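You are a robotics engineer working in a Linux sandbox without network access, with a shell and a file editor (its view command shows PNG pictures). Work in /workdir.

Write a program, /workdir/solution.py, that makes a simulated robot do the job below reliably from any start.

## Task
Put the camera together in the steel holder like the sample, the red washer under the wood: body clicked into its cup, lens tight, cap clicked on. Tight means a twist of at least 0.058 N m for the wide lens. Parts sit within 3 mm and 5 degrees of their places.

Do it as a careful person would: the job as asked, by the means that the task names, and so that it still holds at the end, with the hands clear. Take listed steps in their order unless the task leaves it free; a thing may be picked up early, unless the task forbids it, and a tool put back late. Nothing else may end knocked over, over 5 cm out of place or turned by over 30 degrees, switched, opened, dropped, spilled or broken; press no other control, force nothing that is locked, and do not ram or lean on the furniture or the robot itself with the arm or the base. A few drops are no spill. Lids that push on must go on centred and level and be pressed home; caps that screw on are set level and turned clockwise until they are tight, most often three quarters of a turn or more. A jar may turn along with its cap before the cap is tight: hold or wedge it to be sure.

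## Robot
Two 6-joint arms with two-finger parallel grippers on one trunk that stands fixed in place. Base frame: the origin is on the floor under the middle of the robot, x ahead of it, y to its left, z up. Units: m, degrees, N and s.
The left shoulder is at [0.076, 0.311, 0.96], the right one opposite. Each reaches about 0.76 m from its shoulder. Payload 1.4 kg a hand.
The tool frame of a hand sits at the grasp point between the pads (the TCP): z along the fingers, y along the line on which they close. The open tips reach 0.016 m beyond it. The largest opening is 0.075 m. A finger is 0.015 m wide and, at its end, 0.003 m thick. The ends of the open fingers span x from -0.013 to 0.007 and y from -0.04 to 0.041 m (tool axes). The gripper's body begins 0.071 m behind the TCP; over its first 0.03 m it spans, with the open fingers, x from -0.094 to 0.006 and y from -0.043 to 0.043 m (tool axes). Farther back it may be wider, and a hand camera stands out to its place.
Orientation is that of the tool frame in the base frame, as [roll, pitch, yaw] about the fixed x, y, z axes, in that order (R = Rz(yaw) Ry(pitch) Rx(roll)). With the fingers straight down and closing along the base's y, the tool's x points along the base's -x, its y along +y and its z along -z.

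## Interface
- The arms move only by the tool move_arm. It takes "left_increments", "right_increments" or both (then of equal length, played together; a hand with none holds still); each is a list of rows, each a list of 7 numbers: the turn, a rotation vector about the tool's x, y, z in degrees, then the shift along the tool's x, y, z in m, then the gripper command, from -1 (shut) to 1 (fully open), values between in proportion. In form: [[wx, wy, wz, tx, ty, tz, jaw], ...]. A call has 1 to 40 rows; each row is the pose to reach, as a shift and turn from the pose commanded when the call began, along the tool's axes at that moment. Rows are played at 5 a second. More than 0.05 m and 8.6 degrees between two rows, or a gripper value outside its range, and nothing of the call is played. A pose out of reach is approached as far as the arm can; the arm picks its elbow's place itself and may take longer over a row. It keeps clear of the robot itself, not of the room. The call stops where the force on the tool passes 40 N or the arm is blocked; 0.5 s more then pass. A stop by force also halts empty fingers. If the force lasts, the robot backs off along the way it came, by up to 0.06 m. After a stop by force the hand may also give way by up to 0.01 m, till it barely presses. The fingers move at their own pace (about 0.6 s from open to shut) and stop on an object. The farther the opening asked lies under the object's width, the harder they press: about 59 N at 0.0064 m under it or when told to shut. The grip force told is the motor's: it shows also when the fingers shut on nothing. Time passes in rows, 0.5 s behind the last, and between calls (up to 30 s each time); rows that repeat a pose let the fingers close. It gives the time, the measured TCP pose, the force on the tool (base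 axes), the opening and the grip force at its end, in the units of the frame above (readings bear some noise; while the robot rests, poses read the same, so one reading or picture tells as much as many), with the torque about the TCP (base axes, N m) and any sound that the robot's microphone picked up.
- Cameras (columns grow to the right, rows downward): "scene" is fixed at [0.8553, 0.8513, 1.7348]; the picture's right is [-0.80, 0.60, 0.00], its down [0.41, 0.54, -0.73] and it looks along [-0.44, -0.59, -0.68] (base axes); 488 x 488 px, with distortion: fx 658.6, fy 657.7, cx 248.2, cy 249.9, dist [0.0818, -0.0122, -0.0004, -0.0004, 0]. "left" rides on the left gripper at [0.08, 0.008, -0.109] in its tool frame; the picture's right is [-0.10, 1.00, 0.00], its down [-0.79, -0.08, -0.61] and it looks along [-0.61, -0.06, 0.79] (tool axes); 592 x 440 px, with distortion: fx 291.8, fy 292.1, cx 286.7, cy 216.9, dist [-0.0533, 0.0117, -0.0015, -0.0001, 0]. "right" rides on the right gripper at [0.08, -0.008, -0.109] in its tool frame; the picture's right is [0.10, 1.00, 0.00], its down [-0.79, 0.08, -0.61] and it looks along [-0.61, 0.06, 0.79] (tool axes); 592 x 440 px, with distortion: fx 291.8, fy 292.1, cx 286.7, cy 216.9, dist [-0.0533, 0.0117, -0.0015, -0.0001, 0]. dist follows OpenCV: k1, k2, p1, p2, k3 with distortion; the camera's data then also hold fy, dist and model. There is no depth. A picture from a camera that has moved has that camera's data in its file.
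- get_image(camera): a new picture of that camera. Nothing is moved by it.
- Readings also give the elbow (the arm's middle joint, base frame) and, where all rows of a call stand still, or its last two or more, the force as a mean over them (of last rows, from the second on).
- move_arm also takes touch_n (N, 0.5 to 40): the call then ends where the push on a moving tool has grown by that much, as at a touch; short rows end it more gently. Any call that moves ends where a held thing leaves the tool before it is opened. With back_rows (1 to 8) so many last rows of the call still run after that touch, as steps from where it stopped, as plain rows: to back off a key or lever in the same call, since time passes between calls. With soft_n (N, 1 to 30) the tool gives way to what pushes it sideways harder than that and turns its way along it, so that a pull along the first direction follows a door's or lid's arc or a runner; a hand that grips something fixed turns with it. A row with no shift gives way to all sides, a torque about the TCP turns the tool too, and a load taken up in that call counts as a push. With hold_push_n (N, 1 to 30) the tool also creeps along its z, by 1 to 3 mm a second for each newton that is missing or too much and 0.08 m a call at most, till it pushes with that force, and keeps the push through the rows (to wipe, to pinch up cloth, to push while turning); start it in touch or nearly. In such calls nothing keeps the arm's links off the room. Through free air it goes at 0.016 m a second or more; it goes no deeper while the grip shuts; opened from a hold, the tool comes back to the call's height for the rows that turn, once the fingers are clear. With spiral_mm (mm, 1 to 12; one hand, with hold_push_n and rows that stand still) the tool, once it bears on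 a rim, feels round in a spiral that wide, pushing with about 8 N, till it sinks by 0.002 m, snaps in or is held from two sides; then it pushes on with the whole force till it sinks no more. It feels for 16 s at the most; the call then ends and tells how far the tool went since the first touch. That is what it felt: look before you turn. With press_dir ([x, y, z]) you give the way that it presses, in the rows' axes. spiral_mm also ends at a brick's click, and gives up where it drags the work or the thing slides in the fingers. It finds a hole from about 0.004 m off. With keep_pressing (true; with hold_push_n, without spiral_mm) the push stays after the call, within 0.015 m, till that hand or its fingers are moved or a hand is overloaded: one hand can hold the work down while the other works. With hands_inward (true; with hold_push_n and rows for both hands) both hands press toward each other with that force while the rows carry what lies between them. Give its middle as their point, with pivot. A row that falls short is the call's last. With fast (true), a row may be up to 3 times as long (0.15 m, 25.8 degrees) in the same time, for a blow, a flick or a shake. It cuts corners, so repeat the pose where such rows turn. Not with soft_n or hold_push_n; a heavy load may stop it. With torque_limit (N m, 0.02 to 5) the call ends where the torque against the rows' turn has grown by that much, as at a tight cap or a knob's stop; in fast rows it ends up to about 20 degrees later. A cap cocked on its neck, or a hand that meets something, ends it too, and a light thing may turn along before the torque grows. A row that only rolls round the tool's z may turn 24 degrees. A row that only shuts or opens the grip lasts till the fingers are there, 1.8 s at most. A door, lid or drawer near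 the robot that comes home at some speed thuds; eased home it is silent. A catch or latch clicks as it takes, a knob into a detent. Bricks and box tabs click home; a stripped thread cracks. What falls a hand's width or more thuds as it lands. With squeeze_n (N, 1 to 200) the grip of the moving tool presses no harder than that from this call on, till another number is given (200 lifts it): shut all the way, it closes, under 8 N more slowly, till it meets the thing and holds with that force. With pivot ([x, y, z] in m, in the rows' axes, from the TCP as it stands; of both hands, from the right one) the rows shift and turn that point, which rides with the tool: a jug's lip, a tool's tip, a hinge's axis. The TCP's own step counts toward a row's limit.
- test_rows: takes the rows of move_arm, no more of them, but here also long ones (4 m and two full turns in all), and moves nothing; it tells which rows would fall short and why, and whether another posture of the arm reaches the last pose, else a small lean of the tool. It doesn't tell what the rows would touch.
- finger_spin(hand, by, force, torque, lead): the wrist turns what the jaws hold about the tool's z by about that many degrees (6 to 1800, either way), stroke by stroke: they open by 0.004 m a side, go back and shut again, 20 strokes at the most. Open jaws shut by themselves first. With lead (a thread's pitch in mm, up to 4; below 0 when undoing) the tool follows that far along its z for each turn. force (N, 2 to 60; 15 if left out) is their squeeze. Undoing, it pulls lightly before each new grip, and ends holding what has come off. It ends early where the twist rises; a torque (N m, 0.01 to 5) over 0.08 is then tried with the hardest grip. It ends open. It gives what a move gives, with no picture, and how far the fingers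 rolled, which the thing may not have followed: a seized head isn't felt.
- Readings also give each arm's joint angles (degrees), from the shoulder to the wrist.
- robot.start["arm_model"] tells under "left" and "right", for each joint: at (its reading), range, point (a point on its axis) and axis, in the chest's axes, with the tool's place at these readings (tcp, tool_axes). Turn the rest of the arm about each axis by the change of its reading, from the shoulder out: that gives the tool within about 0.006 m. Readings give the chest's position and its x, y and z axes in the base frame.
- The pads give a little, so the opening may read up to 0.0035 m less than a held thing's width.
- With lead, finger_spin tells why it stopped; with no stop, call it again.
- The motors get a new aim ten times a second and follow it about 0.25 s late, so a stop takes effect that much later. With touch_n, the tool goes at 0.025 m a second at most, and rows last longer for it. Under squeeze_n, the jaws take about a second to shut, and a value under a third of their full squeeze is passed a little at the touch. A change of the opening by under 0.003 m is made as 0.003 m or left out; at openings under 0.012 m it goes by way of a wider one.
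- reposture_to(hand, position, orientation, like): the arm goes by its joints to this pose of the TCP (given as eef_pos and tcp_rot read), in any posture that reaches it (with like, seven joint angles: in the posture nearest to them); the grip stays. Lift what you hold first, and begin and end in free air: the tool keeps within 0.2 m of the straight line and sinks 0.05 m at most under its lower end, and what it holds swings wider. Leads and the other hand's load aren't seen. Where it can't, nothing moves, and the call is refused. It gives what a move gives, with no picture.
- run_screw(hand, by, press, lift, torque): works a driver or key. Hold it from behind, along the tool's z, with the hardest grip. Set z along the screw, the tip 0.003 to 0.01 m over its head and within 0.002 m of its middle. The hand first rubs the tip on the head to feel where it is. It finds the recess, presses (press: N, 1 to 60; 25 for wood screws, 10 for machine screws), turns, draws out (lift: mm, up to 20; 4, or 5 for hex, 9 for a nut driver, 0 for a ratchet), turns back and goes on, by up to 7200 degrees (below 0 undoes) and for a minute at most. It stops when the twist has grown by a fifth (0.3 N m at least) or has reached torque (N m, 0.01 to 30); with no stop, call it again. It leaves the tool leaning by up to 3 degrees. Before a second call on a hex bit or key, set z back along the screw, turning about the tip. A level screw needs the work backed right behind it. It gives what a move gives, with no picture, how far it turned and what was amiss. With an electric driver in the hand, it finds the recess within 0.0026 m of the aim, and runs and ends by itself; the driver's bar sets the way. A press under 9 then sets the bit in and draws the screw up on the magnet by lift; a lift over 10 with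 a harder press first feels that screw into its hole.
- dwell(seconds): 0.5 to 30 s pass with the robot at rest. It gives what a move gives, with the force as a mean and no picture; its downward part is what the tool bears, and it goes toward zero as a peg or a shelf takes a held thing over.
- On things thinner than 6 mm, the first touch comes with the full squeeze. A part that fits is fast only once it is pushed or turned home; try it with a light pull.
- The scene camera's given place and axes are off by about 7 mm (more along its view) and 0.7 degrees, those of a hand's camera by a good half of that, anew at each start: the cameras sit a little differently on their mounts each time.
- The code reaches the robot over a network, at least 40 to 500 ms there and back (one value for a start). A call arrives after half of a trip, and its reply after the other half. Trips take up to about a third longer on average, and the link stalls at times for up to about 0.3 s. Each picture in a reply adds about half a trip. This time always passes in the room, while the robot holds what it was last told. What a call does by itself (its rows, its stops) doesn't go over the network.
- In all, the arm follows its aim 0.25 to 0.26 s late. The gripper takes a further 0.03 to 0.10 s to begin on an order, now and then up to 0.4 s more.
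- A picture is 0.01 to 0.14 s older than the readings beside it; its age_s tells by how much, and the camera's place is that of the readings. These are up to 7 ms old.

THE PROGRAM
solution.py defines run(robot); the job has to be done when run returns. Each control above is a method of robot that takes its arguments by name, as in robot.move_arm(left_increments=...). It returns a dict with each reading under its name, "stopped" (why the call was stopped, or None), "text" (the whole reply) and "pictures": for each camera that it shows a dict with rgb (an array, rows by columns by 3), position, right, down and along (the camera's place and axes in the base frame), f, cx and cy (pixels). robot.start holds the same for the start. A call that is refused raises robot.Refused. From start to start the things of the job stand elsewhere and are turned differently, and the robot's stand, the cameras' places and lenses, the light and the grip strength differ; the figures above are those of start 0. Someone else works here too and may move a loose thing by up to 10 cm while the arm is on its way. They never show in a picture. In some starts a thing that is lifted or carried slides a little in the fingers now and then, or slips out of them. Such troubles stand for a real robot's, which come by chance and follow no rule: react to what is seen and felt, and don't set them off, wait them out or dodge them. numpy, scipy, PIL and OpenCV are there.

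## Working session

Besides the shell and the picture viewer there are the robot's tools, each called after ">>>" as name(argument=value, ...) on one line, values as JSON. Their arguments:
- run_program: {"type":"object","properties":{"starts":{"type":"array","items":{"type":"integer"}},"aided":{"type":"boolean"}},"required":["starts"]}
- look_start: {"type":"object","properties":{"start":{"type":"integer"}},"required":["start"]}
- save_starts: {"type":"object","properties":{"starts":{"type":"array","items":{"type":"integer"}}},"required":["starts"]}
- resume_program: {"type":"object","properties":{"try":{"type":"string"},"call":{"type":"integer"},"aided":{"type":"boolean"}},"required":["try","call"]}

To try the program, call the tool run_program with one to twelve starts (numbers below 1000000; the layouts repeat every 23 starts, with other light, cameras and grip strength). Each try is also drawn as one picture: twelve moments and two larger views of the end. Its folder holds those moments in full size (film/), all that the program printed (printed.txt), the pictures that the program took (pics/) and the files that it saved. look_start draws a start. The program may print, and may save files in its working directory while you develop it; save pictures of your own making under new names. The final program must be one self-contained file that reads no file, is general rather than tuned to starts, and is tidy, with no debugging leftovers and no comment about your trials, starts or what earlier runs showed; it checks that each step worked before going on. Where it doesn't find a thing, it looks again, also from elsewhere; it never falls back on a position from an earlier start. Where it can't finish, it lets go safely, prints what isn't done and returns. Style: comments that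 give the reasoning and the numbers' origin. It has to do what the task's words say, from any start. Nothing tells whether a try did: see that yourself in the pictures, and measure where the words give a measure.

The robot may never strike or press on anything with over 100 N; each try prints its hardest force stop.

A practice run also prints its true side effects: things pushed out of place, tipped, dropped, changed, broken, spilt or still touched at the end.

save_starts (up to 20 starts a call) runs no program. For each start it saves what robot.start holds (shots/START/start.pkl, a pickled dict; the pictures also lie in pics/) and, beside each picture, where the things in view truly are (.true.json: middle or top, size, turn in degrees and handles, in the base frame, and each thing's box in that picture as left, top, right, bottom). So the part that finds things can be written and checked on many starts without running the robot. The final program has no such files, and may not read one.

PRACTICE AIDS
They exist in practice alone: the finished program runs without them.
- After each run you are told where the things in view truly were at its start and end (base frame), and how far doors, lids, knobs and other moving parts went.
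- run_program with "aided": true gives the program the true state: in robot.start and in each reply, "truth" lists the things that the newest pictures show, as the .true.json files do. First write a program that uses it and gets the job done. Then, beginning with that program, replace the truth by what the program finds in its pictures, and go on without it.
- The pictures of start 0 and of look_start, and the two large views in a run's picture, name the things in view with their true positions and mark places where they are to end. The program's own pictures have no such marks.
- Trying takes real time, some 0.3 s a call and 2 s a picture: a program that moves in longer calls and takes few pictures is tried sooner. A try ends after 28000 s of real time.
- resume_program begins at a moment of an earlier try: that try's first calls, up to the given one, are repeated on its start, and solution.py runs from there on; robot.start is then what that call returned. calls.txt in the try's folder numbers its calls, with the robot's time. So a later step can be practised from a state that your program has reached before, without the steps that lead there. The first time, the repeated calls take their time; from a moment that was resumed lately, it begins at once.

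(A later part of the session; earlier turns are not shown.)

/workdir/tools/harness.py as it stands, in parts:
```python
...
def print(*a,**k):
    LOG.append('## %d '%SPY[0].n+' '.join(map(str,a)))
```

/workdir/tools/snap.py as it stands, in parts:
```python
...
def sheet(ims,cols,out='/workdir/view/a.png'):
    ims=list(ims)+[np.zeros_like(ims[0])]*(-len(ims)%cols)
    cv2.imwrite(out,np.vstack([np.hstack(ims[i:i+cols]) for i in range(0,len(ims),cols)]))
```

>>> run_program(starts=[219,220,221,222,223,224,225,226,227,228,229,230])

```text
start 219: the program ran to its end; ended at 2624 s after 875 calls; force stops 3, the hardest at 40 N; side effects: none; picture: runs/060_start219/film.png
truly, at the start (base frame, m): grooved cup middle [0.517, -0.003, 0.776], turned -31.0 degrees; red washer middle [0.49, 0.165, 0.767], turned -90.0 degrees; door piece middle [0.454, -0.219, 0.775], turned 77.0 degrees; brass plate middle [0.585, 0.17, 0.767], turned -90.0 degrees; camera body middle [0.431, -0.048, 0.772], turned 146.0 degrees; wide lens middle [0.422, 0.144, 0.766], turned -111.0 degrees; lens cap middle [0.415, 0.064, 0.762], turned 177.0 degrees; white kit board middle [0.545, -0.04, 0.766], turned -90.0 degrees; camera sample middle [0.593, -0.23, 0.788], turned -90.0 degrees; camera holder middle [0.605, -0.04, 0.795], turned -90.0 degrees
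truly, at the end (base frame, m): grooved cup middle [0.606, -0.04, 0.788], turned -140.0 degrees; door piece middle [0.605, -0.04, 0.833], turned -91.0 degrees; brass plate middle [0.606, -0.04, 0.852], turned -65.0 degrees; wide lens middle [0.606, -0.04, 0.862], turned 171.0 degrees; lens cap middle [0.606, -0.04, 0.87], turned 81.0 degrees; camera sample middle [0.593, -0.23, 0.788], turned -90.0 degrees
truly, parts that move: left mouse button turns from 0 (shut) to 2 (open) degrees: -0 at the start, -0 to -0 on the way, -0 at the end; right mouse button turns from 0 (shut) to 2 (open) degrees: -0 at the start, -0 to -0 on the way, -0 at the end; down arrow key slides from 0 (shut) to 2 (open) mm: -0 at the start, -0 to -0 on the way, -0 at the end; right control key slides from 0 (shut) to 2 (open) mm: -0 at the start, -0 to -0 on the way, -0 at the end; left arrow key slides from 0 (shut) to 2 (open) mm: -0 at the start, -0 to -0 on the way, -0 at the end; right alt key slides from 0 (shut) to 2 (open) mm: -0 at the start, -0 to -0 on the way, -0 at the end; scroll wheel turns from 0 (shut) to 360 (open) degrees: -0 at the start, -0 to -0 on the way, -0 at the end; camera antenna turns from 0 (shut) to 90 (open) degrees: 1.3 at the start, 1.3 to 1.3 on the way, 1.3 at the end
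body: stopped in row 7 (left hand): the held thing left the tool; the commanded pose is now the measured one
body: the body isn't where it was
cap: the cap has slid in the fingers

start 220: the program ran to its end; ended at 1171 s after 419 calls; force stops 0; side effects: none; picture: runs/060_start220/film.png
truly, at the start (base frame, m): grooved cup middle [0.437, -0.079, 0.776], turned 178.0 degrees; red washer middle [0.39, 0.215, 0.767], turned -90.0 degrees; door piece middle [0.347, -0.164, 0.775], turned 74.0 degrees; brass plate middle [0.485, 0.22, 0.767], turned -90.0 degrees; camera body middle [0.351, 0.031, 0.772], turned 97.0 degrees; wide lens middle [0.485, 0.302, 0.766], turned 81.0 degrees; lens cap middle [0.431, -0.017, 0.764], turned -95.0 degrees; camera sample middle [0.493, -0.18, 0.788], turned -90.0 degrees; white kit board middle [0.445, 0.01, 0.766], turned -90.0 degrees; camera holder middle [0.505, 0.01, 0.795], turned -90.0 degrees; left mouse button middle [0.587, 0.419, 0.763], turned to -0.0 degrees (shut 0.0, open 2.0); right mouse button middle [0.607, 0.432, 0.763], turned to -0.0 degrees (shut 0.0, open 2.0); computer mouse middle [0.612, 0.4, 0.762], turned 120.0 degrees; space key middle [0.655, 0.5, 0.759], slid to -0.0 (shut 0.0, open 0.002); letter c key middle [0.656, 0.543, 0.759], slid to -0.0 (shut 0.0, open 0.002)
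truly, at the end (base frame, m): door piece middle [0.505, 0.011, 0.833], turned 89.0 degrees; brass plate middle [0.505, 0.01, 0.852], turned -87.0 degrees; wide lens middle [0.505, 0.01, 0.862], turned 61.0 degrees; lens cap middle [0.505, 0.01, 0.87], turned 9.0 degrees; camera sample middle [0.493, -0.18, 0.788], turned -90.0 degrees; memory card middle [0.614, -0.561, 0.752], turned -75.0 degrees; parts tray middle [0.615, -0.56, 0.755], turned -90.0 degrees
truly, parts that move: left mouse button turns from 0 (shut) to 2 (open) degrees: -0 at the start, -0 to -0 on the way, -0 at the end; right mouse button turns from 0 (shut) to 2 (open) degrees: -0 at the start, -0 to -0 on the way, -0 at the end; space key slides from 0 (shut) to 2 (open) mm: -0 at the start, -0 to -0 on the way, -0 at the end; letter c key slides from 0 (shut) to 2 (open) mm: -0 at the start, -0 to -0 on the way, -0 at the end; camera antenna turns from 0 (shut) to 90 (open) degrees: 1.3 at the start, 1.3 to 1.3 on the way, 1.3 at the end; scroll wheel turns from 0 (shut) to 360 (open) degrees: -0 at the start, -0 to -0 on the way, -0 at the end; focus ring turns from 0 (shut) to 120 (open) degrees: 60 at the start, 60 to 60 on the way, 60 at the end; power bank button slides from 0 (shut) to 2 (open) mm: -0 at the start, -0 to -0 on the way, -0 at the end

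start 221: the program ran to its end; ended at 1221 s after 410 calls; force stops 0; side effects: dc door on the floor; picture: runs/060_start221/film.png
truly, at the start (base frame, m): grooved cup middle [0.421, 0.101, 0.776], turned 9.0 degrees; red washer middle [0.49, 0.265, 0.767], turned -90.0 degrees; door piece middle [0.447, -0.165, 0.775], turned -138.0 degrees; brass plate middle [0.585, 0.27, 0.767], turned -90.0 degrees; camera body middle [0.589, 0.348, 0.772], turned 155.0 degrees; wide lens middle [0.527, 0.179, 0.766], turned 150.0 degrees; lens cap middle [0.412, 0.199, 0.761], turned -69.0 degrees; white kit board middle [0.545, 0.06, 0.766], turned -90.0 degrees; camera sample middle [0.593, -0.13, 0.788], turned -90.0 degrees; camera holder middle [0.605, 0.06, 0.795], turned -90.0 degrees
truly, at the end (base frame, m): grooved cup middle [0.605, 0.06, 0.788], turned -29.0 degrees; red washer middle [0.605, 0.061, 0.813], turned -164.0 degrees; door piece middle [0.483, -0.146, 0.017], turned 31.0 degrees; brass plate middle [0.585, 0.27, 0.767], turned -90.0 degrees; camera body middle [0.605, 0.06, 0.823], turned 90.0 degrees; wide lens middle [0.527, 0.179, 0.766], turned 150.0 degrees; lens cap middle [0.411, 0.199, 0.761], turned -70.0 degrees
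truly, parts that move: left mouse button turns from 0 (shut) to 2 (open) degrees: -0 at the start, -0 to -0 on the way, -0 at the end; right mouse button turns from 0 (shut) to 2 (open) degrees: -0 at the start, -0 to -0 on the way, -0 at the end; camera antenna turns from 0 (shut) to 90 (open) degrees: 1.3 at the start, 1.3 to 1.3 on the way, 1.3 at the end; down arrow key slides from 0 (shut) to 2 (open) mm: -0 at the start, -0 to -0 on the way, -0 at the end; left arrow key slides from 0 (shut) to 2 (open) mm: -0 at the start, -0 to -0 on the way, -0 at the end; focus ring turns from 0 (shut) to 120 (open) degrees: 60 at the start, 60 to 60 on the way, 60 at the end; power bank button slides from 0 (shut) to 2 (open) mm: -0 at the start, -0 to -0 on the way, -0 at the end; right arrow key slides from 0 (shut) to 2 (open) mm: -0 at the start, -0 to -0 on the way, -0 at the end
wood: the wood lies otherwise than was thought
wood: stopped in row 11 (left hand): the held thing left the tool; the commanded pose is now the measured one
wood: the wood isn't where it was
wood: the wood lies otherwise than was thought
wood: the fingers didn't close on the wood
wood: the wood isn't where it was
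Giving up: the wood is nowhere to be seen. Not done: wood, plate, lens, cap

start 222: the program ran to its end; ended at 1340 s after 424 calls; force stops 0; side effects: none; picture: runs/060_start222/film.png
truly, at the start (base frame, m): grooved cup middle [0.516, 0.183, 0.776], turned 155.0 degrees; red washer middle [0.39, 0.265, 0.767], turned -90.0 degrees; door piece middle [0.338, -0.16, 0.775], turned -133.0 degrees; brass plate middle [0.485, 0.27, 0.767], turned -90.0 degrees; camera body middle [0.444, 0.19, 0.772], turned 178.0 degrees; wide lens middle [0.342, 0.169, 0.766], turned -4.0 degrees; lens cap middle [0.346, 0.016, 0.764], turned -164.0 degrees; white kit board middle [0.445, 0.06, 0.766], turned -90.0 degrees; camera holder middle [0.505, 0.06, 0.795], turned -90.0 degrees; camera sample middle [0.493, -0.13, 0.788], turned -90.0 degrees; left mouse button middle [0.587, 0.469, 0.763], turned to -0.0 degrees (shut 0.0, open 2.0); computer mouse middle [0.612, 0.45, 0.762], turned 120.0 degrees; camera antenna middle [0.738, 0.2, 0.817], turned to 1.3 degrees (shut 0.0, open 90.0); fisheye lens middle [0.751, 0.208, 0.835], turned -90.0 degrees; right mouse button middle [0.607, 0.482, 0.763], turned to -0.0 degrees (shut 0.0, open 2.0); door camera middle [0.751, 0.208, 0.792], turned -152.0 degrees
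truly, at the end (base frame, m): door piece middle [0.504, 0.06, 0.833], turned -92.0 degrees; brass plate middle [0.505, 0.06, 0.852], turned 172.0 degrees; wide lens middle [0.505, 0.059, 0.862], turned -148.0 degrees; lens cap middle [0.505, 0.06, 0.87], turned -104.0 degrees; parts tray middle [0.615, -0.51, 0.755], turned -90.0 degrees; camera sample middle [0.493, -0.13, 0.788], turned -90.0 degrees
truly, parts that move: left mouse button turns from 0 (shut) to 2 (open) degrees: -0 at the start, -0 to -0 on the way, -0 at the end; camera antenna turns from 0 (shut) to 90 (open) degrees: 1.3 at the start, 1.3 to 1.3 on the way, 1.3 at the end; right mouse button turns from 0 (shut) to 2 (open) degrees: -0 at the start, -0 to -0 on the way, -0 at the end; focus ring turns from 0 (shut) to 120 (open) degrees: 60 at the start, 60 to 60 on the way, 60 at the end; power bank button slides from 0 (shut) to 2 (open) mm: -0 at the start, -0 to -0 on the way, -0 at the end; right arrow key slides from 0 (shut) to 2 (open) mm: -0 at the start, -0 to -0 on the way, -0 at the end; left arrow key slides from 0 (shut) to 2 (open) mm: -0 at the start, -0 to -0 on the way, -0 at the end; right control key slides from 0 (shut) to 2 (open) mm: -0 at the start, -0 to -0 on the way, -0 at the end

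start 223: the program ran to its end; ended at 1326 s after 434 calls; force stops 0; side effects: none; picture: runs/060_start223/film.png
truly, at the start (base frame, m): grooved cup middle [0.477, 0.022, 0.776], turned 27.0 degrees; red washer middle [0.44, 0.115, 0.767], turned -90.0 degrees; door piece middle [0.401, -0.284, 0.775], turned 104.0 degrees; brass plate middle [0.535, 0.12, 0.767], turned -90.0 degrees; camera body middle [0.48, -0.065, 0.772], turned -45.0 degrees; wide lens middle [0.4, -0.153, 0.766], turned 37.0 degrees; lens cap middle [0.384, 0.068, 0.764], turned -8.0 degrees; camera sample middle [0.543, -0.28, 0.788], turned -90.0 degrees; white kit board middle [0.495, -0.09, 0.766], turned -90.0 degrees; camera holder middle [0.555, -0.09, 0.795], turned -90.0 degrees; left mouse button middle [0.637, 0.319, 0.763], turned to -0.0 degrees (shut 0.0, open 2.0); left control key middle [0.654, 0.508, 0.759], slid to -0.0 (shut 0.0, open 0.002); right mouse button middle [0.657, 0.332, 0.763], turned to -0.0 degrees (shut 0.0, open 2.0)
truly, at the end (base frame, m): grooved cup middle [0.555, -0.091, 0.788], turned -18.0 degrees; door piece middle [0.555, -0.09, 0.833], turned -92.0 degrees; brass plate middle [0.555, -0.091, 0.852], turned -78.0 degrees; wide lens middle [0.555, -0.091, 0.862], turned 82.0 degrees; lens cap middle [0.555, -0.091, 0.868], turned -17.0 degrees; camera sample middle [0.543, -0.28, 0.788], turned -90.0 degrees
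truly, parts that move: left mouse button turns from 0 (shut) to 2 (open) degrees: -0 at the start, -0 to -0 on the way, -0 at the end; left control key slides from 0 (shut) to 2 (open) mm: -0 at the start, -0 to -0 on the way, -0 at the end; right mouse button turns from 0 (shut) to 2 (open) degrees: -0 at the start, -0 to -0 on the way, -0 at the end; down arrow key slides from 0 (shut) to 2 (open) mm: -0 at the start, -0 to -0 on the way, -0 at the end; right control key slides from 0 (shut) to 2 (open) mm: -0 at the start, -0 to -0 on the way, -0 at the end; left arrow key slides from 0 (shut) to 2 (open) mm: -0 at the start, -0 to -0 on the way, -0 at the end; scroll wheel turns from 0 (shut) to 360 (open) degrees: -0 at the start, -0 to -0 on the way, -0 at the end; camera antenna turns from 0 (shut) to 90 (open) degrees: 1.3 at the start, 1.3 to 1.3 on the way, 1.3 at the end

start 224: the program ran to its end; ended at 1294 s after 421 calls; force stops 0; side effects: none; picture: runs/060_start224/film.png
truly, at the start (base frame, m): grooved cup middle [0.324, 0.025, 0.776], turned -19.0 degrees; red washer middle [0.39, 0.265, 0.767], turned -90.0 degrees; door piece middle [0.383, -0.09, 0.775], turned -90.0 degrees; brass plate middle [0.485, 0.27, 0.767], turned -90.0 degrees; camera body middle [0.397, 0.368, 0.769], turned -136.0 degrees; wide lens middle [0.414, 0.133, 0.766], turned -80.0 degrees; lens cap middle [0.433, 0.19, 0.764], turned 84.0 degrees; white kit board middle [0.445, 0.06, 0.766], turned -90.0 degrees; camera sample middle [0.493, -0.13, 0.788], turned -90.0 degrees; camera holder middle [0.505, 0.06, 0.795], turned -90.0 degrees; left mouse button middle [0.587, 0.469, 0.763], turned to -0.0 degrees (shut 0.0, open 2.0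); computer mouse middle [0.612, 0.45, 0.762], turned 120.0 degrees; right mouse button middle [0.607, 0.482, 0.763], turned to -0.0 degrees (shut 0.0, open 2.0)
truly, at the end (base frame, m): grooved cup middle [0.505, 0.061, 0.788], turned 97.0 degrees; door piece middle [0.504, 0.061, 0.833], turned -92.0 degrees; brass plate middle [0.505, 0.061, 0.852], turned 161.0 degrees; wide lens middle [0.505, 0.061, 0.862], turned 169.0 degrees; lens cap middle [0.505, 0.061, 0.87], turned -4.0 degrees; memory card middle [0.614, -0.511, 0.752], turned -75.0 degrees; parts tray middle [0.615, -0.51, 0.755], turned -90.0 degrees; camera sample middle [0.493, -0.13, 0.788], turned -90.0 degrees
truly, parts that move: left mouse button turns from 0 (shut) to 2 (open) degrees: -0 at the start, -0 to -0 on the way, -0 at the end; right mouse button turns from 0 (shut) to 2 (open) degrees: -0 at the start, -0 to -0 on the way, -0 at the end; camera antenna turns from 0 (shut) to 90 (open) degrees: 1.3 at the start, 1.3 to 1.3 on the way, 1.3 at the end; focus ring turns from 0 (shut) to 120 (open) degrees: 60 at the start, 60 to 60 on the way, 60 at the end; power bank button slides from 0 (shut) to 2 (open) mm: -0 at the start, -0 to -0 on the way, -0 at the end; space key slides from 0 (shut) to 2 (open) mm: -0 at the start, -0 to -0 on the way, -0 at the end; right arrow key slides from 0 (shut) to 2 (open) mm: -0 at the start, -0 to -0 on the way, -0 at the end; right shift key slides from 0 (shut) to 2 (open) mm: -0 at the start, -0 to -0 on the way, -0 at the end

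start 225: the program ran to its end; ended at 1272 s after 466 calls; force stops 0; side effects: none; picture: runs/060_start225/film.png
truly, at the start (base frame, m): grooved cup middle [0.383, -0.019, 0.776], turned 91.0 degrees; red washer middle [0.44, 0.215, 0.767], turned -90.0 degrees; door piece middle [0.433, -0.14, 0.775], turned -90.0 degrees; brass plate middle [0.535, 0.22, 0.767], turned -90.0 degrees; camera body middle [0.53, 0.153, 0.772], turned 98.0 degrees; wide lens middle [0.467, 0.034, 0.766], turned -7.0 degrees; lens cap middle [0.516, 0.302, 0.764], turned 158.0 degrees; white kit board middle [0.495, 0.01, 0.766], turned -90.0 degrees; camera holder middle [0.555, 0.01, 0.795], turned -90.0 degrees; camera sample middle [0.543, -0.18, 0.788], turned -90.0 degrees; left mouse button middle [0.637, 0.419, 0.763], turned to -0.0 degrees (shut 0.0, open 2.0); computer mouse middle [0.662, 0.4, 0.762], turned 120.0 degrees; right mouse button middle [0.657, 0.432, 0.763], turned to -0.0 degrees (shut 0.0, open 2.0)
truly, at the end (base frame, m): door piece middle [0.554, 0.01, 0.833], turned -91.0 degrees; brass plate middle [0.556, 0.009, 0.852], turned -63.0 degrees; wide lens middle [0.555, 0.01, 0.862], turned -2.0 degrees; lens cap middle [0.555, 0.01, 0.87], turned 105.0 degrees; left mouse button middle [0.637, 0.419, 0.763], turned to -0.0 degrees (shut 0.0, open 2.0); camera sample middle [0.543, -0.18, 0.788], turned -90.0 degrees
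truly, parts that move: left mouse button turns from 0 (shut) to 2 (open) degrees: -0 at the start, -0 to -0 on the way, -0 at the end; right mouse button turns from 0 (shut) to 2 (open) degrees: -0 at the start, -0 to -0 on the way, -0 at the end; camera antenna turns from 0 (shut) to 90 (open) degrees: 1.3 at the start, 1.3 to 1.3 on the way, 1.3 at the end; scroll wheel turns from 0 (shut) to 360 (open) degrees: -0 at the start, -0 to -0 on the way, -0 at the end; right control key slides from 0 (shut) to 2 (open) mm: -0 at the start, -0 to -0 on the way, -0 at the end; focus ring turns from 0 (shut) to 120 (open) degrees: 60 at the start, 60 to 60 on the way, 60 at the end; power bank button slides from 0 (shut) to 2 (open) mm: -0 at the start, -0 to -0 on the way, -0 at the end; space key slides from 0 (shut) to 2 (open) mm: -0 at the start, -0 to -0 on the way, -0 at the end

start 226: the program ran to its end; ended at 1277 s after 472 calls; force stops 0; side effects: none; picture: runs/060_start226/film.png
truly, at the start (base frame, m): grooved cup middle [0.447, 0.148, 0.776], turned -70.0 degrees; red washer middle [0.49, 0.265, 0.767], turned -90.0 degrees; door piece middle [0.483, -0.09, 0.775], turned -90.0 degrees; brass plate middle [0.585, 0.27, 0.767], turned -90.0 degrees; camera body middle [0.494, -0.004, 0.772], turned -85.0 degrees; wide lens middle [0.409, 0.246, 0.763], turned 55.0 degrees; lens cap middle [0.465, -0.187, 0.764], turned -124.0 degrees; camera sample middle [0.593, -0.13, 0.788], turned -90.0 degrees; white kit board middle [0.545, 0.06, 0.766], turned -90.0 degrees; camera holder middle [0.605, 0.06, 0.795], turned -90.0 degrees
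truly, at the end (base frame, m): grooved cup middle [0.605, 0.06, 0.788], turned 15.0 degrees; door piece middle [0.605, 0.06, 0.833], turned 91.0 degrees; brass plate middle [0.606, 0.06, 0.852], turned -71.0 degrees; wide lens middle [0.605, 0.06, 0.862], turned -80.0 degrees; lens cap middle [0.605, 0.06, 0.868], turned -49.0 degrees
truly, parts that move: left mouse button turns from 0 (shut) to 2 (open) degrees: -0 at the start, -0 to -0 on the way, -0 at the end; right mouse button turns from 0 (shut) to 2 (open) degrees: -0 at the start, -0 to -0 on the way, -0 at the end; left arrow key slides from 0 (shut) to 2 (open) mm: -0 at the start, -0 to -0 on the way, -0 at the end; right control key slides from 0 (shut) to 2 (open) mm: -0 at the start, -0 to -0 on the way, -0 at the end; right arrow key slides from 0 (shut) to 2 (open) mm: -0 at the start, -0 to -0 on the way, -0 at the end; camera antenna turns from 0 (shut) to 90 (open) degrees: 1.3 at the start, 1.3 to 1.3 on the way, 1.3 at the end; focus ring turns from 0 (shut) to 120 (open) degrees: 60 at the start, 60 to 60 on the way, 60 at the end; power bank button slides from 0 (shut) to 2 (open) mm: -0 at the start, -0 to -0 on the way, -0 at the end

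start 227: the program ran to its end; ended at 1436 s after 493 calls; force stops 0; side effects: none; picture: runs/060_start227/film.png
truly, at the start (base frame, m): grooved cup middle [0.563, 0.332, 0.776], turned -100.0 degrees; red washer middle [0.49, 0.265, 0.767], turned -90.0 degrees; door piece middle [0.437, -0.068, 0.775], turned -135.0 degrees; brass plate middle [0.585, 0.27, 0.767], turned -90.0 degrees; camera body middle [0.434, 0.236, 0.772], turned 38.0 degrees; wide lens middle [0.62, 0.353, 0.766], turned 26.0 degrees; lens cap middle [0.437, 0.152, 0.764], turned -113.0 degrees; white kit board middle [0.545, 0.06, 0.766], turned -90.0 degrees; camera sample middle [0.593, -0.13, 0.788], turned -90.0 degrees; camera holder middle [0.605, 0.06, 0.795], turned -90.0 degrees
truly, at the end (base frame, m): grooved cup middle [0.605, 0.06, 0.788], turned -159.0 degrees; door piece middle [0.605, 0.059, 0.833], turned 89.0 degrees; brass plate middle [0.606, 0.059, 0.852], turned -56.0 degrees; wide lens middle [0.605, 0.06, 0.862], turned -42.0 degrees; lens cap middle [0.605, 0.06, 0.868], turned -98.0 degrees
truly, parts that move: left mouse button turns from 0 (shut) to 2 (open) degrees: -0 at the start, -0 to -0 on the way, -0 at the end; scroll wheel turns from 0 (shut) to 360 (open) degrees: -0 at the start, -0 to -0 on the way, -0 at the end; right mouse button turns from 0 (shut) to 2 (open) degrees: -0 at the start, -0 to -0 on the way, -0 at the end; left arrow key slides from 0 (shut) to 2 (open) mm: -0 at the start, -0 to -0 on the way, -0 at the end; right control key slides from 0 (shut) to 2 (open) mm: -0 at the start, -0 to -0 on the way, -0 at the end; right alt key slides from 0 (shut) to 2 (open) mm: -0 at the start,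 -0 to -0 on the way, -0 at the end; camera antenna turns from 0 (shut) to 90 (open) degrees: 1.3 at the start, 1.3 to 1.3 on the way, 1.3 at the end; focus ring turns from 0 (shut) to 120 (open) degrees: 60 at the start, 60 to 60 on the way, 60 at the end
cap: the cap has slid in the fingers
cap: the cap has slid in the fingers

start 228: the program ran to its end; ended at 1177 s after 431 calls; force stops 0; side effects: none; picture: runs/060_start228/film.png
truly, at the start (base frame, m): grooved cup middle [0.435, 0.032, 0.776], turned 174.0 degrees; red washer middle [0.49, 0.165, 0.767], turned -90.0 degrees; door piece middle [0.503, 0.041, 0.775], turned -75.0 degrees; brass plate middle [0.585, 0.17, 0.767], turned -90.0 degrees; camera body middle [0.618, 0.071, 0.772], turned 179.0 degrees; wide lens middle [0.446, -0.063, 0.766], turned 127.0 degrees; lens cap middle [0.413, 0.129, 0.762], turned -10.0 degrees; white kit board middle [0.545, -0.04, 0.766], turned -90.0 degrees; camera holder middle [0.605, -0.04, 0.795], turned -90.0 degrees; camera sample middle [0.593, -0.23, 0.788], turned -90.0 degrees
truly, at the end (base frame, m): grooved cup middle [0.605, -0.04, 0.788], turned 178.0 degrees; door piece middle [0.605, -0.04, 0.833], turned 89.0 degrees; brass plate middle [0.605, -0.04, 0.852], turned -68.0 degrees; wide lens middle [0.605, -0.04, 0.862], turned 132.0 degrees; lens cap middle [0.605, -0.04, 0.87], turned -143.0 degrees; camera sample middle [0.593, -0.23, 0.788], turned -90.0 degrees
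truly, parts that move: left mouse button turns from 0 (shut) to 2 (open) degrees: -0 at the start, -0 to -0 on the way, -0 at the end; right mouse button turns from 0 (shut) to 2 (open) degrees: -0 at the start, -0 to -0 on the way, -0 at the end; camera antenna turns from 0 (shut) to 90 (open) degrees: 1.3 at the start, 1.3 to 1.3 on the way, 1.3 at the end; left arrow key slides from 0 (shut) to 2 (open) mm: -0 at the start, -0 to -0 on the way, -0 at the end; right control key slides from 0 (shut) to 2 (open) mm: -0 at the start, -0 to -0 on the way, -0 at the end; right alt key slides from 0 (shut) to 2 (open) mm: -0 at the start, -0 to -0 on the way, -0 at the end; scroll wheel turns from 0 (shut) to 360 (open) degrees: -0 at the start, -0 to -0 on the way, -0 at the end; focus ring turns from 0 (shut) to 120 (open) degrees: 60 at the start, 60 to 60 on the way, 60 at the end
plate: the plate has slid in the fingers

start 229: the program ran to its end; ended at 1260 s after 449 calls; force stops 0; side effects: none; picture: runs/060_start229/film.png
truly, at the start (base frame, m): grooved cup middle [0.491, 0.387, 0.765], turned -174.0 degrees; red washer middle [0.49, 0.265, 0.767], turned -90.0 degrees; door piece middle [0.436, -0.163, 0.775], turned 112.0 degrees; brass plate middle [0.585, 0.27, 0.767], turned -90.0 degrees; camera body middle [0.63, 0.183, 0.772], turned 153.0 degrees; wide lens middle [0.446, 0.148, 0.766], turned -140.0 degrees; lens cap middle [0.444, -0.018, 0.764], turned 123.0 degrees
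truly, at the end (base frame, m): door piece middle [0.605, 0.06, 0.833], turned -91.0 degrees; brass plate middle [0.605, 0.06, 0.852], turned -76.0 degrees; wide lens middle [0.605, 0.06, 0.862], turned 96.0 degrees; lens cap middle [0.605, 0.059, 0.87], turned 138.0 degrees
truly, parts that move: left mouse button turns from 0 (shut) to 2 (open) degrees: -0 at the start, -0 to -0 on the way, -0 at the end; right mouse button turns from 0 (shut) to 2 (open) degrees: -0 at the start, -0 to -0 on the way, -0 at the end; camera antenna turns from 0 (shut) to 90 (open) degrees: 1.3 at the start, 1.3 to 1.3 on the way, 1.3 at the end; left arrow key slides from 0 (shut) to 2 (open) mm: -0 at the start, -0 to -0 on the way, -0 at the end; right control key slides from 0 (shut) to 2 (open) mm: -0 at the start, -0 to -0 on the way, -0 at the end; scroll wheel turns from 0 (shut) to 360 (open) degrees: -0 at the start, -0 to -0 on the way, -0 at the end; focus ring turns from 0 (shut) to 120 (open) degrees: 60 at the start, 60 to 60 on the way, 60 at the end; power bank button slides from 0 (shut) to 2 (open) mm: -0 at the start, -0 to -0 on the way, -0 at the end
washer: the washer has slid in the fingers

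start 230: the program ran to its end; ended at 1517 s after 488 calls; force stops 0; side effects: none; picture: runs/060_start230/film.png
truly, at the start (base frame, m): grooved cup middle [0.42, 0.341, 0.766], turned -3.0 degrees; red washer middle [0.44, 0.215, 0.767], turned -90.0 degrees; door piece middle [0.41, -0.232, 0.775], turned -95.0 degrees; brass plate middle [0.535, 0.22, 0.767], turned -90.0 degrees; camera body middle [0.395, 0.112, 0.772], turned -109.0 degrees; wide lens middle [0.481, 0.032, 0.766], turned -109.0 degrees; lens cap middle [0.364, -0.115, 0.762], turned 76.0 degrees; white kit board middle [0.495, 0.01, 0.766], turned -90.0 degrees; camera sample middle [0.543, -0.18, 0.788], turned -90.0 degrees; camera holder middle [0.555, 0.01, 0.795], turned -90.0 degrees; left mouse button middle [0.637, 0.419, 0.763], turned to -0.0 degrees (shut 0.0, open 2.0); scroll wheel middle [0.644, 0.431, 0.764], turned to -0.0 degrees (shut 0.0, open 360.0)
truly, at the end (base frame, m): grooved cup middle [0.555, 0.01, 0.788], turned -52.0 degrees; door piece middle [0.555, 0.01, 0.833], turned -90.0 degrees; brass plate middle [0.555, 0.01, 0.852], turned 103.0 degrees; wide lens middle [0.555, 0.01, 0.862], turned 151.0 degrees; lens cap middle [0.555, 0.01, 0.868], turned -158.0 degrees; left mouse button middle [0.637, 0.419, 0.763], turned to -0.0 degrees (shut 0.0, open 2.0); scroll wheel middle [0.644, 0.431, 0.764], turned to -0.0 degrees (shut 0.0, open 360.0); camera sample middle [0.543, -0.18, 0.788], turned -90.0 degrees
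truly, parts that move: left mouse button turns from 0 (shut) to 2 (open) degrees: -0 at the start, -0 to -0 on the way, -0 at the end; scroll wheel turns from 0 (shut) to 360 (open) degrees: -0 at the start, -0 to -0 on the way, -0 at the end; right mouse button turns from 0 (shut) to 2 (open) degrees: -0 at the start, -0 to -0 on the way, -0 at the end; left arrow key slides from 0 (shut) to 2 (open) mm: -0 at the start, -0 to -0 on the way, -0 at the end; camera antenna turns from 0 (shut) to 90 (open) degrees: 1.3 at the start, 1.3 to 1.3 on the way, 1.3 at the end; focus ring turns from 0 (shut) to 120 (open) degrees: 60 at the start, 60 to 60 on the way, 60 at the end; power bank button slides from 0 (shut) to 2 (open) mm: -0 at the start, -0 to -0 on the way, -0 at the end; space key slides from 0 (shut) to 2 (open) mm: -0 at the start, -0 to -0 on the way, -0 at the end
plate: stopped in row 7 (left hand): the held thing left the tool; the commanded pose is now the measured one
plate: stopped in row 7 (left hand): the held thing left the tool; the commanded pose is now the measured one
```

View /workdir/runs/060_start221/film.png

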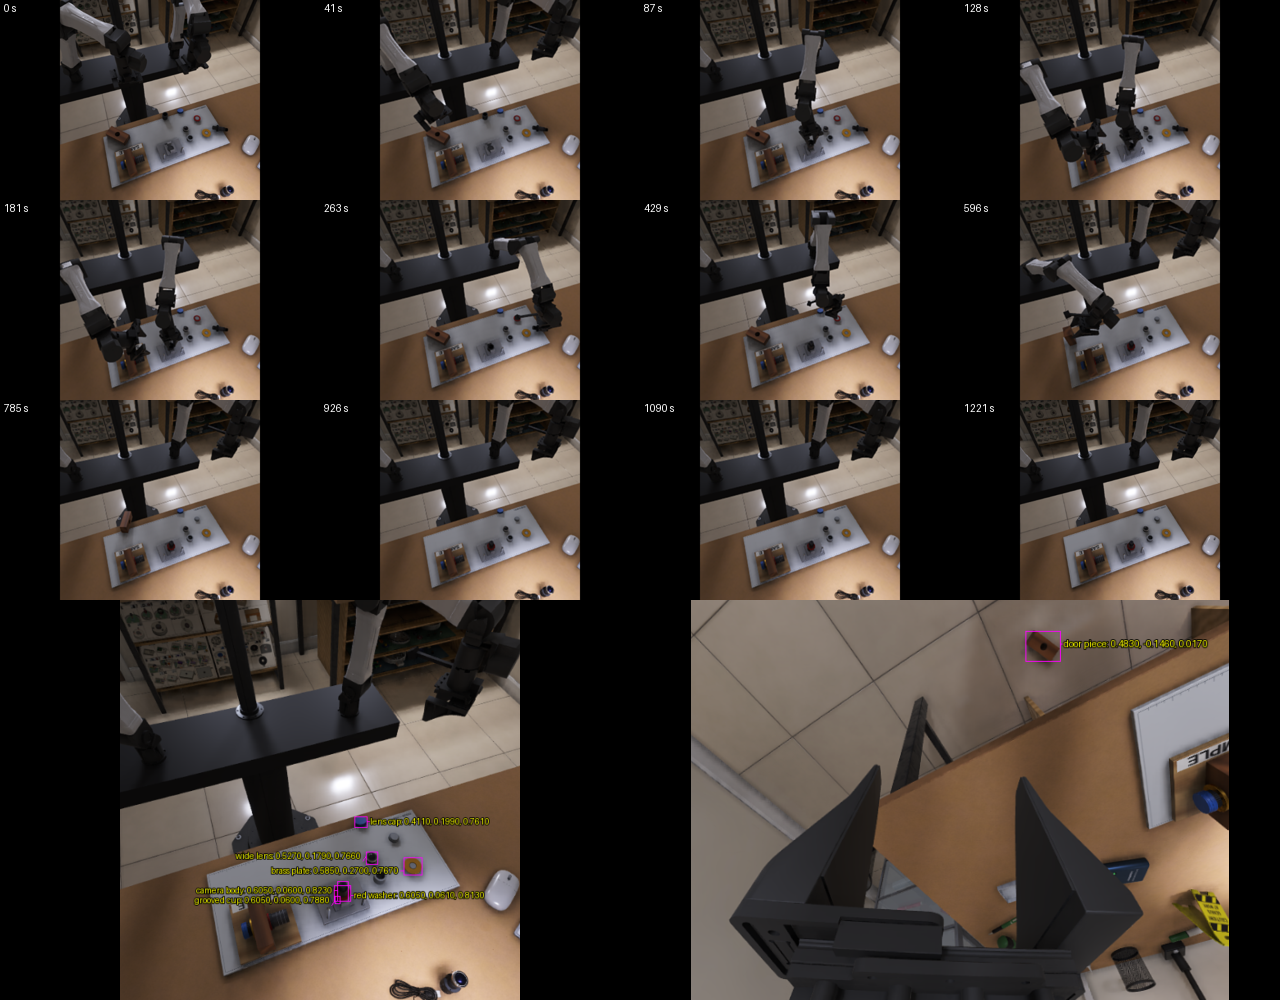

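```bash
cd /workdir; ls runs/060_start221 runs/060_start221/film; ls runs/060_start221/pics | grep png | tr '\n' ' ' | cut -c1-2600; echo; grep -nE 'stop|heard' runs/060_start221/calls.txt | cut -c1-200 | head -20; sed -n 1,3p runs/060_start221/calls.txt | cut -c1-200
```

```text
runs/060_start221:
calls.txt
film
film.png
pics
printed.txt
solution.py

runs/060_start221/film:
00_0s.png
01_41s.png
02_87s.png
03_128s.png
04_181s.png
05_263s.png
06_429s.png
07_596s.png
08_785s.png
09_926s.png
10_1090s.png
11_1221s.png
000_left.png 000_right.png 000_scene.png 003_scene.png 006_left.png 009_left.png 015_right.png 018_right.png 023_left.png 026_left.png 028_left.png 031_left.png 035_left.png 042_left.png 043_right.png 047_left.png 048_right.png 053_left.png 054_right.png 057_left.png 058_right.png 069_left.png 070_right.png 078_left.png 079_right.png 088_left.png 089_right.png 098_left.png 099_right.png 107_left.png 108_right.png 110_left.png 111_right.png 115_left.png 116_right.png 124_left.png 126_left.png 129_left.png 131_left.png 138_left.png 142_left.png 144_left.png 148_left.png 151_left.png 153_left.png 155_left.png 158_left.png 164_left.png 165_right.png 168_left.png 169_right.png 171_left.png 172_right.png 174_left.png 175_right.png 177_left.png 178_right.png 183_left.png 184_right.png 186_left.png 187_right.png 196_left.png 199_left.png 201_left.png 203_left.png 206_left.png 211_left.png 212_right.png 214_left.png 215_right.png 217_left.png 218_right.png 224_left.png 225_right.png 228_left.png 229_right.png 231_left.png 232_right.png 236_left.png 237_right.png 244_left.png 248_right.png 250_right.png 253_right.png 256_right.png 259_right.png 261_right.png 266_right.png 271_left.png 274_left.png 276_left.png 281_left.png 283_left.png 285_left.png 289_left.png 300_right.png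 302_right.png 305_right.png 307_right.png 309_right.png 313_left.png 321_right.png 323_right.png 325_right.png 327_right.png 332_left.png 334_left.png 343_right.png 345_right.png 347_right.png 353_right.png 360_right.png 362_right.png 364_right.png 366_right.png 368_right.png 372_left.png 377_right.png 379_right.png 382_left.png 384_left.png 386_left.png 388_left.png 390_left.png 394_right.png 396_right.png 398_right.png 400_right.png 402_right.png 406_left.png 411_right.png 413_right.png 416_left.png 418_left.png 420_left.png 422_left.png 424_left.png 428_right.png 430_right.png 432_right.png 434_right.png 436_right.png 440_left.png 445_right.png 447_right.png 450_left.png 452_left.png 454_left.png 456_left.png 458_left.png 462_right.png 463_right.png 

1 1.4 s reposture_to
2 3.3 s reposture_to
3 3.7 s get_image
```

```bash
cd /workdir && cat > tools/sheet.py <<'EOF'
import sys,cv2,numpy as np,glob,os
run=sys.argv[1]; names=sys.argv[3:]; cols=int(sys.argv[2])
ims=[]
for n in names:
    f=glob.glob('/workdir/runs/%s/pics/%03d_*.png'%(run,int(n)))[0]
    im=cv2.imread(f); im=(255*(im/255.)**.75).astype(np.uint8); im=cv2.resize(im,(400,297),interpolation=cv2.INTER_AREA)
    cv2.putText(im,os.path.basename(f)[:-4],(4,16),0,.55,(0,255,255),2); ims.append(im)
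while len(ims)%cols: ims.append(np.zeros_like(ims[0]))
cv2.imwrite('/tmp/sheet.png',np.vstack([np.hstack(ims[i:i+cols]) for i in range(0,len(ims),cols)]))
EOF
python3 tools/sheet.py 060_start221 4 281 285 289 300 302 305 307 309 321 323 325 327 343 345 347 353; cat runs/060_start221/printed.txt; sed -n '255,320p' runs/060_start221/calls.txt | tr '\n' ';' | cut -c1-1800
```

```text
wood: the wood lies otherwise than was thought
wood: stopped in row 11 (left hand): the held thing left the tool; the commanded pose is now the measured one
wood: the wood isn't where it was
wood: the wood lies otherwise than was thought
wood: the fingers didn't close on the wood
wood: the wood isn't where it was
Giving up: the wood is nowhere to be seen. Not done: wood, plate, lens, cap
255 690.9 s get_image;256 694.9 s move_arm;257 695.3 s get_image;258 701.4 s move_arm;259 701.7 s get_image;260 707.0 s move_arm;261 707.2 s get_image;262 713.4 s move_arm;263 713.7 s get_image;264 723.0 s move_arm;265 728.6 s move_arm;266 734.2 s move_arm;267 734.4 s get_image;268 737.1 s move_arm;269 738.5 s move_arm;270 742.1 s move_arm;271 747.5 s move_arm;272 752.9 s move_arm;273 759.0 s move_arm;274 759.3 s get_image;275 763.7 s move_arm;276 763.9 s get_image;277 769.0 s move_arm;278 769.3 s get_image;279 774.5 s move_arm;280 774.7 s get_image;281 785.1 s move_arm;282 790.5 s move_arm;283 796.0 s move_arm;284 796.2 s get_image;285 802.0 s move_arm;286 802.3 s get_image;287 805.4 s move_arm;288 806.6 s move_arm;289 810.2 s move_arm;290 818.5 s move_arm;291 823.6 s move_arm;292 830.6 s move_arm;293 837.6 s move_arm;294 837.9 s get_image;295 843.0 s move_arm;296 843.3 s get_image;297 848.0 s move_arm;298 848.3 s get_image;299 851.8 s move_arm;300 853.0 s move_arm;301 854.2 s move_arm;302 857.8 s move_arm;303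 864.9 s move_arm;304 865.1 s get_image;305 866.7 s move_arm;306 868.1 s move_arm;307 871.6 s move_arm;308 876.9 s move_arm;309 882.1 s move_arm;310 882.3 s get_image;311 885.7 s move_arm;312 886.0 s get_image;313 890.0 s move_arm;314 890.2 s get_image;315 894.3 s move_arm;316 894.5 s get_image;317 900.6 s move_arm;318 900.9 s get_image;319 906.5 s move_arm;320 911.5 s move_arm;
```

View /tmp/sheet.png

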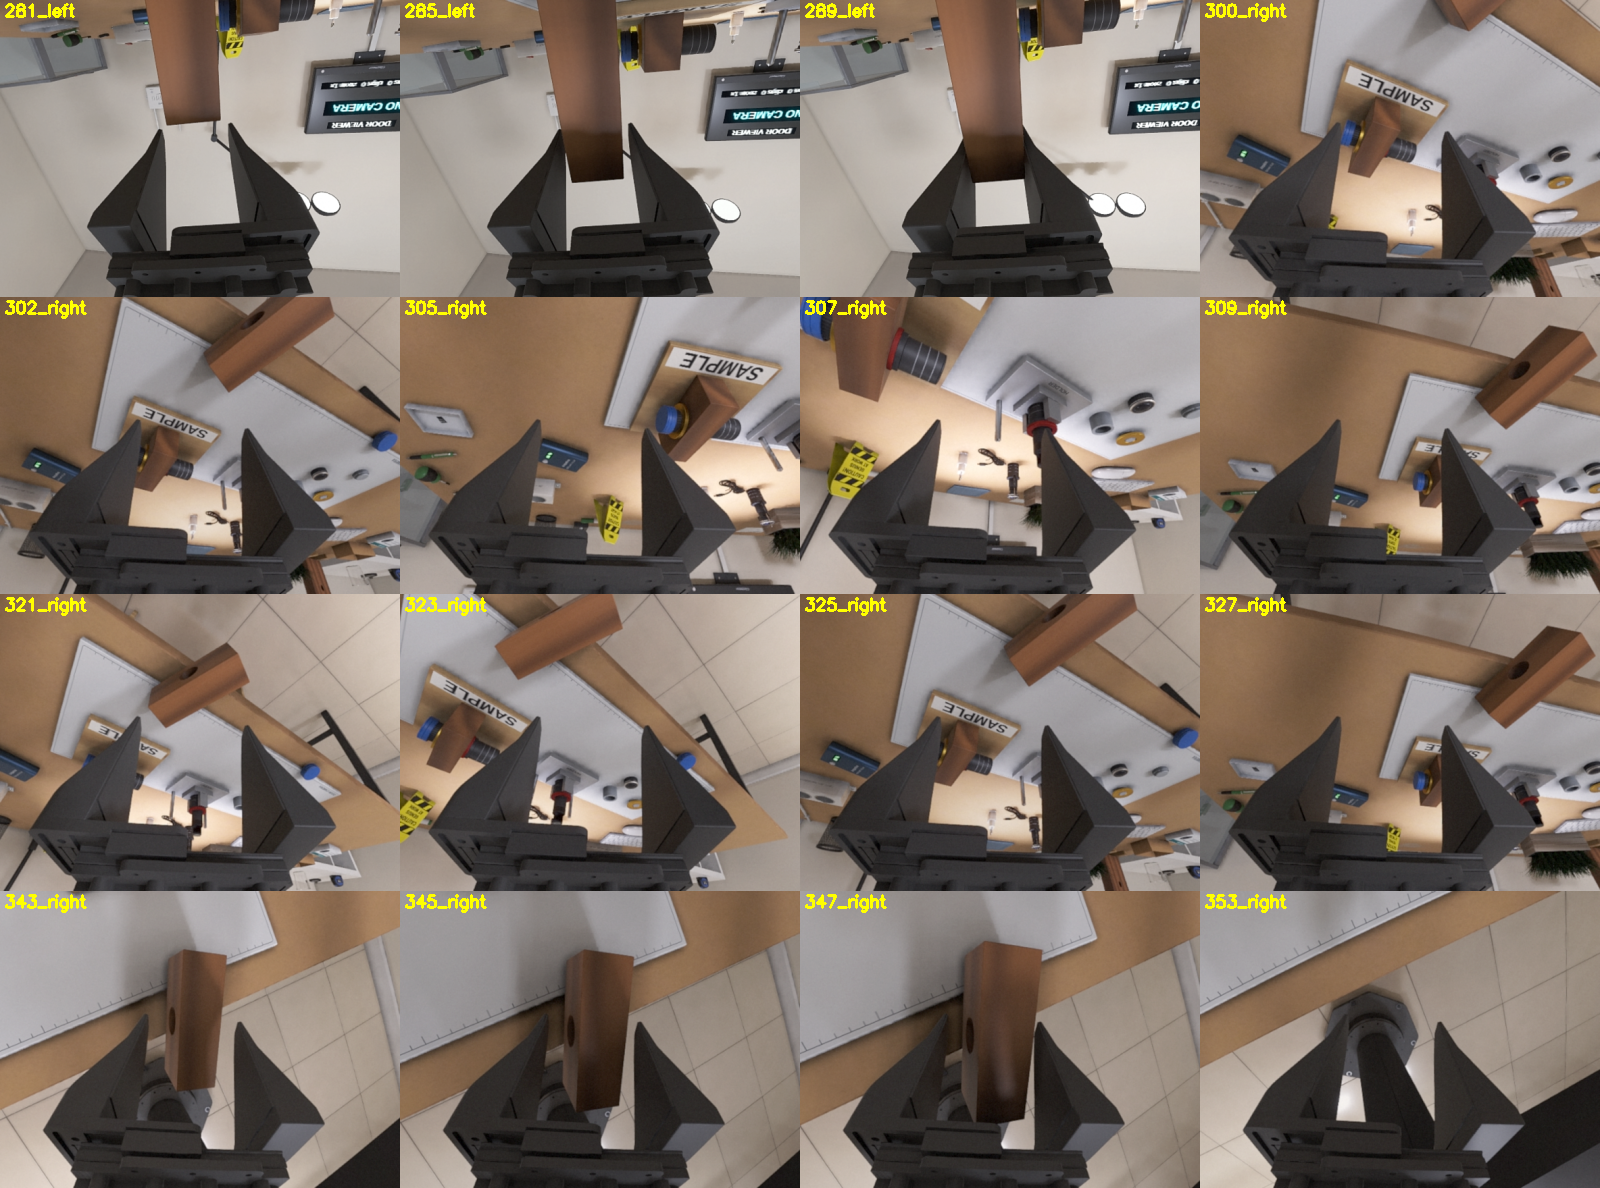

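```bash
cd /workdir && ls runs/060_start219/pics | grep png | sed 's/_left.png/L/;s/_right.png/R/;s/_scene.png/S/' | tr '\n' ' ' | cut -c1-2600; echo; python3 - <<'EOF'
import glob,json
L=[l.split() for l in open('/workdir/runs/060_start219/calls.txt')]
imgs=[l for l in L if l[3]=='get_image']
pics=sorted(glob.glob('/workdir/runs/060_start219/pics/*.png'))[3:]
print(len(imgs),len(pics))
import os
print(' '.join('%s=%s@%d'%(os.path.basename(p)[:3],l[0],float(l[1])) for p,l in list(zip(pics,imgs))[::8]))
print([l[0] for l in L if l[3]=='reposture_to'])
EOF
```

```text
000L 000R 000S 003S 006L 009L 015R 018R 021R 023R 026R 030R 037R 038L 042R 043L 047R 048L 051R 052L 057R 058L 068R 069L 078R 079L 081R 082L 087R 088L 097R 098L 100R 101L 109R 115L 118L 120L 123L 135R 140L 142L 145L 149L 155L 156R 159L 160R 162L 163R 170L 171R 175L 176R 178L 179R 183L 184R 187L 188R 190L 191R 193L 194R 198L 199R 205L 211R 213R 224R 235R 250R 252R 265R 268R 278L 283R 285R 287R 289R 291R 293R 295R 298R 300R 304L 306L 308L 312R 315L 317L 319L 323R 325R 327R 329R 331R 336L 342R 347L 349L 352L 356R 360L 362L 364L 368R 371L 373L 375L 378R 383L 385L 389R 393L 397R 399R 401R 403R 405R 407R 409R 411R 413R 417L 419L 421L 422L 427R 429R 431R 435R 440R 441L 443R 444L 447R 448L 450R 451L 453R 454L 456R 457L 460R 461L 467R 469R 471R 479R 488R 501R 503R 513R 516R 518R 520R 524R 529R 530L 532R 533L 536R 537L 542R 543L 545R 546L 552R 553L 556R 557L 559R 560L 562R 563L 566R 567L 572R 575R 577R 584R 594R 608R 610R 617R 619R 621R 623R 626R 631R 632L 634R 635L 637R 638L 640R 641L 647R 650R 652R 654R 657R 661R 663R 667R 670R 672R 674R 677R 681R 682L 684R 685L 689R 690L 696R 697L 699R 700L 703R 704L 706R 707L 713R 717L 719L 721L 725L 729L 730R 733L 734R 738L 739R 742L 743R 745L 746R 751L 756R 758R 760R 763R 767R 768L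 772R 773L 775R 776L 779R 780L 786R 788R 790R 797R 804R 809R 816R 824R 831R 838R 844R 850R 855R 861R 869R 877R 886R 889R 891R 893R 898R 903R 904L 912R 913L 917R 918L 920R 921L 927R 931R 933R 943R 

282 282
003=3@2 030=22@68 052=38@104 082=62@160 115=89@230 149=118@311 171=137@359 188=153@388 211=173@453 278=234@651 298=252@707 319=272@775 347=298@871 371=320@952 397=344@1047 413=360@1084 435=381@1150 451=396@1182 469=413@1231 518=460@1390 537=479@1431 557=498@1468 575=515@1529 621=560@1684 638=576@1722 661=598@1793 682=619@1849 700=637@1885 721=657@1945 742=677@1989 763=698@2047 780=715@2092 824=757@2240 877=809@2435 912=843@2545 933=863@2590
['1', '2', '101', '104', '223', '231', '456', '468']
```

View /workdir/runs/060_start219/film.png

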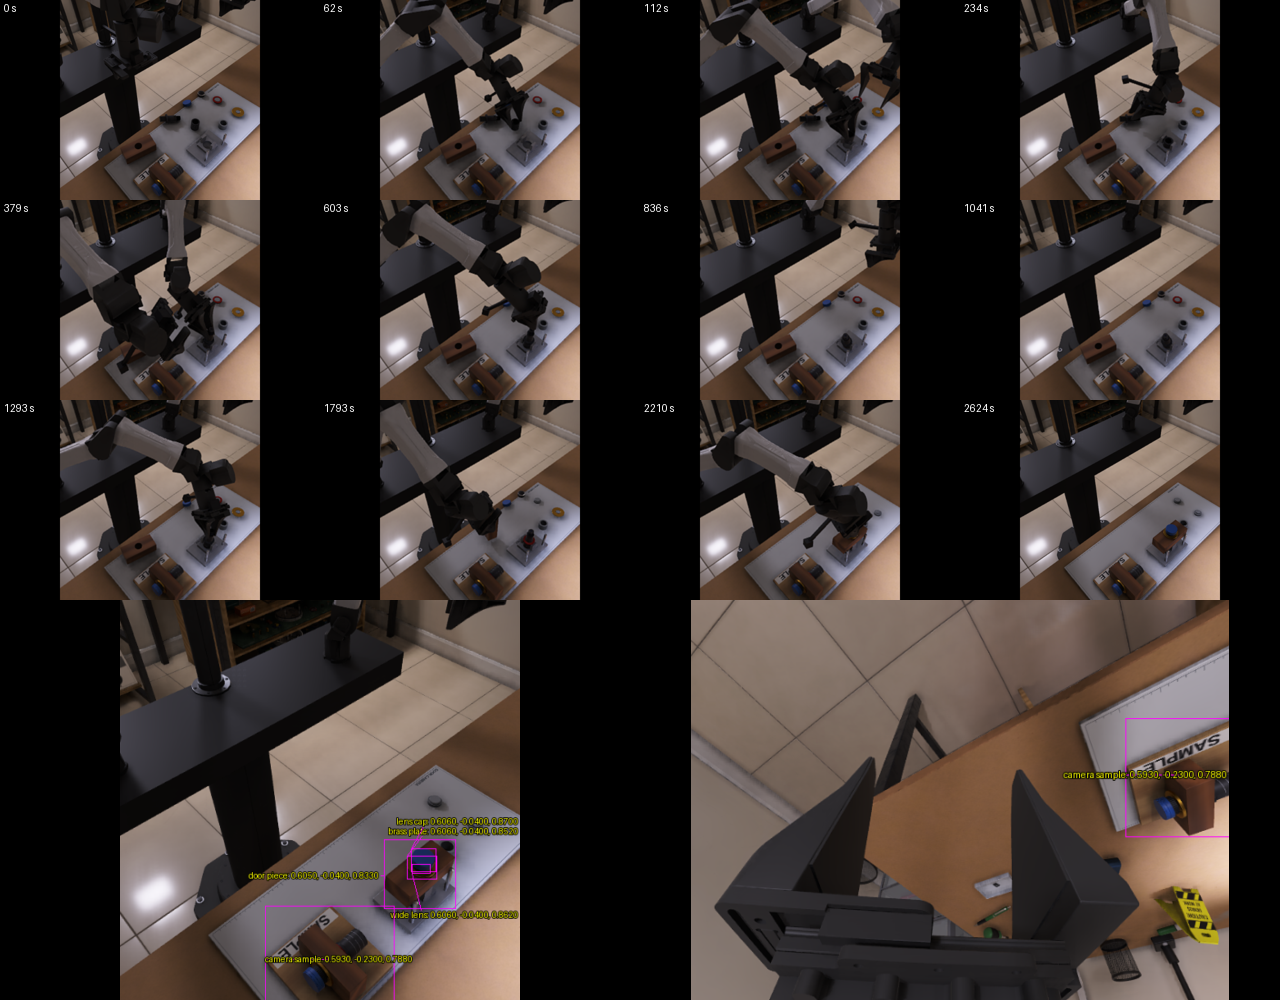

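```bash
cd /workdir && python3 tools/sheet.py 060_start219 4 149 171 194 199 205 213 268 435 461 467 516 524 567 572 617 641
```

```text
(no output)
```

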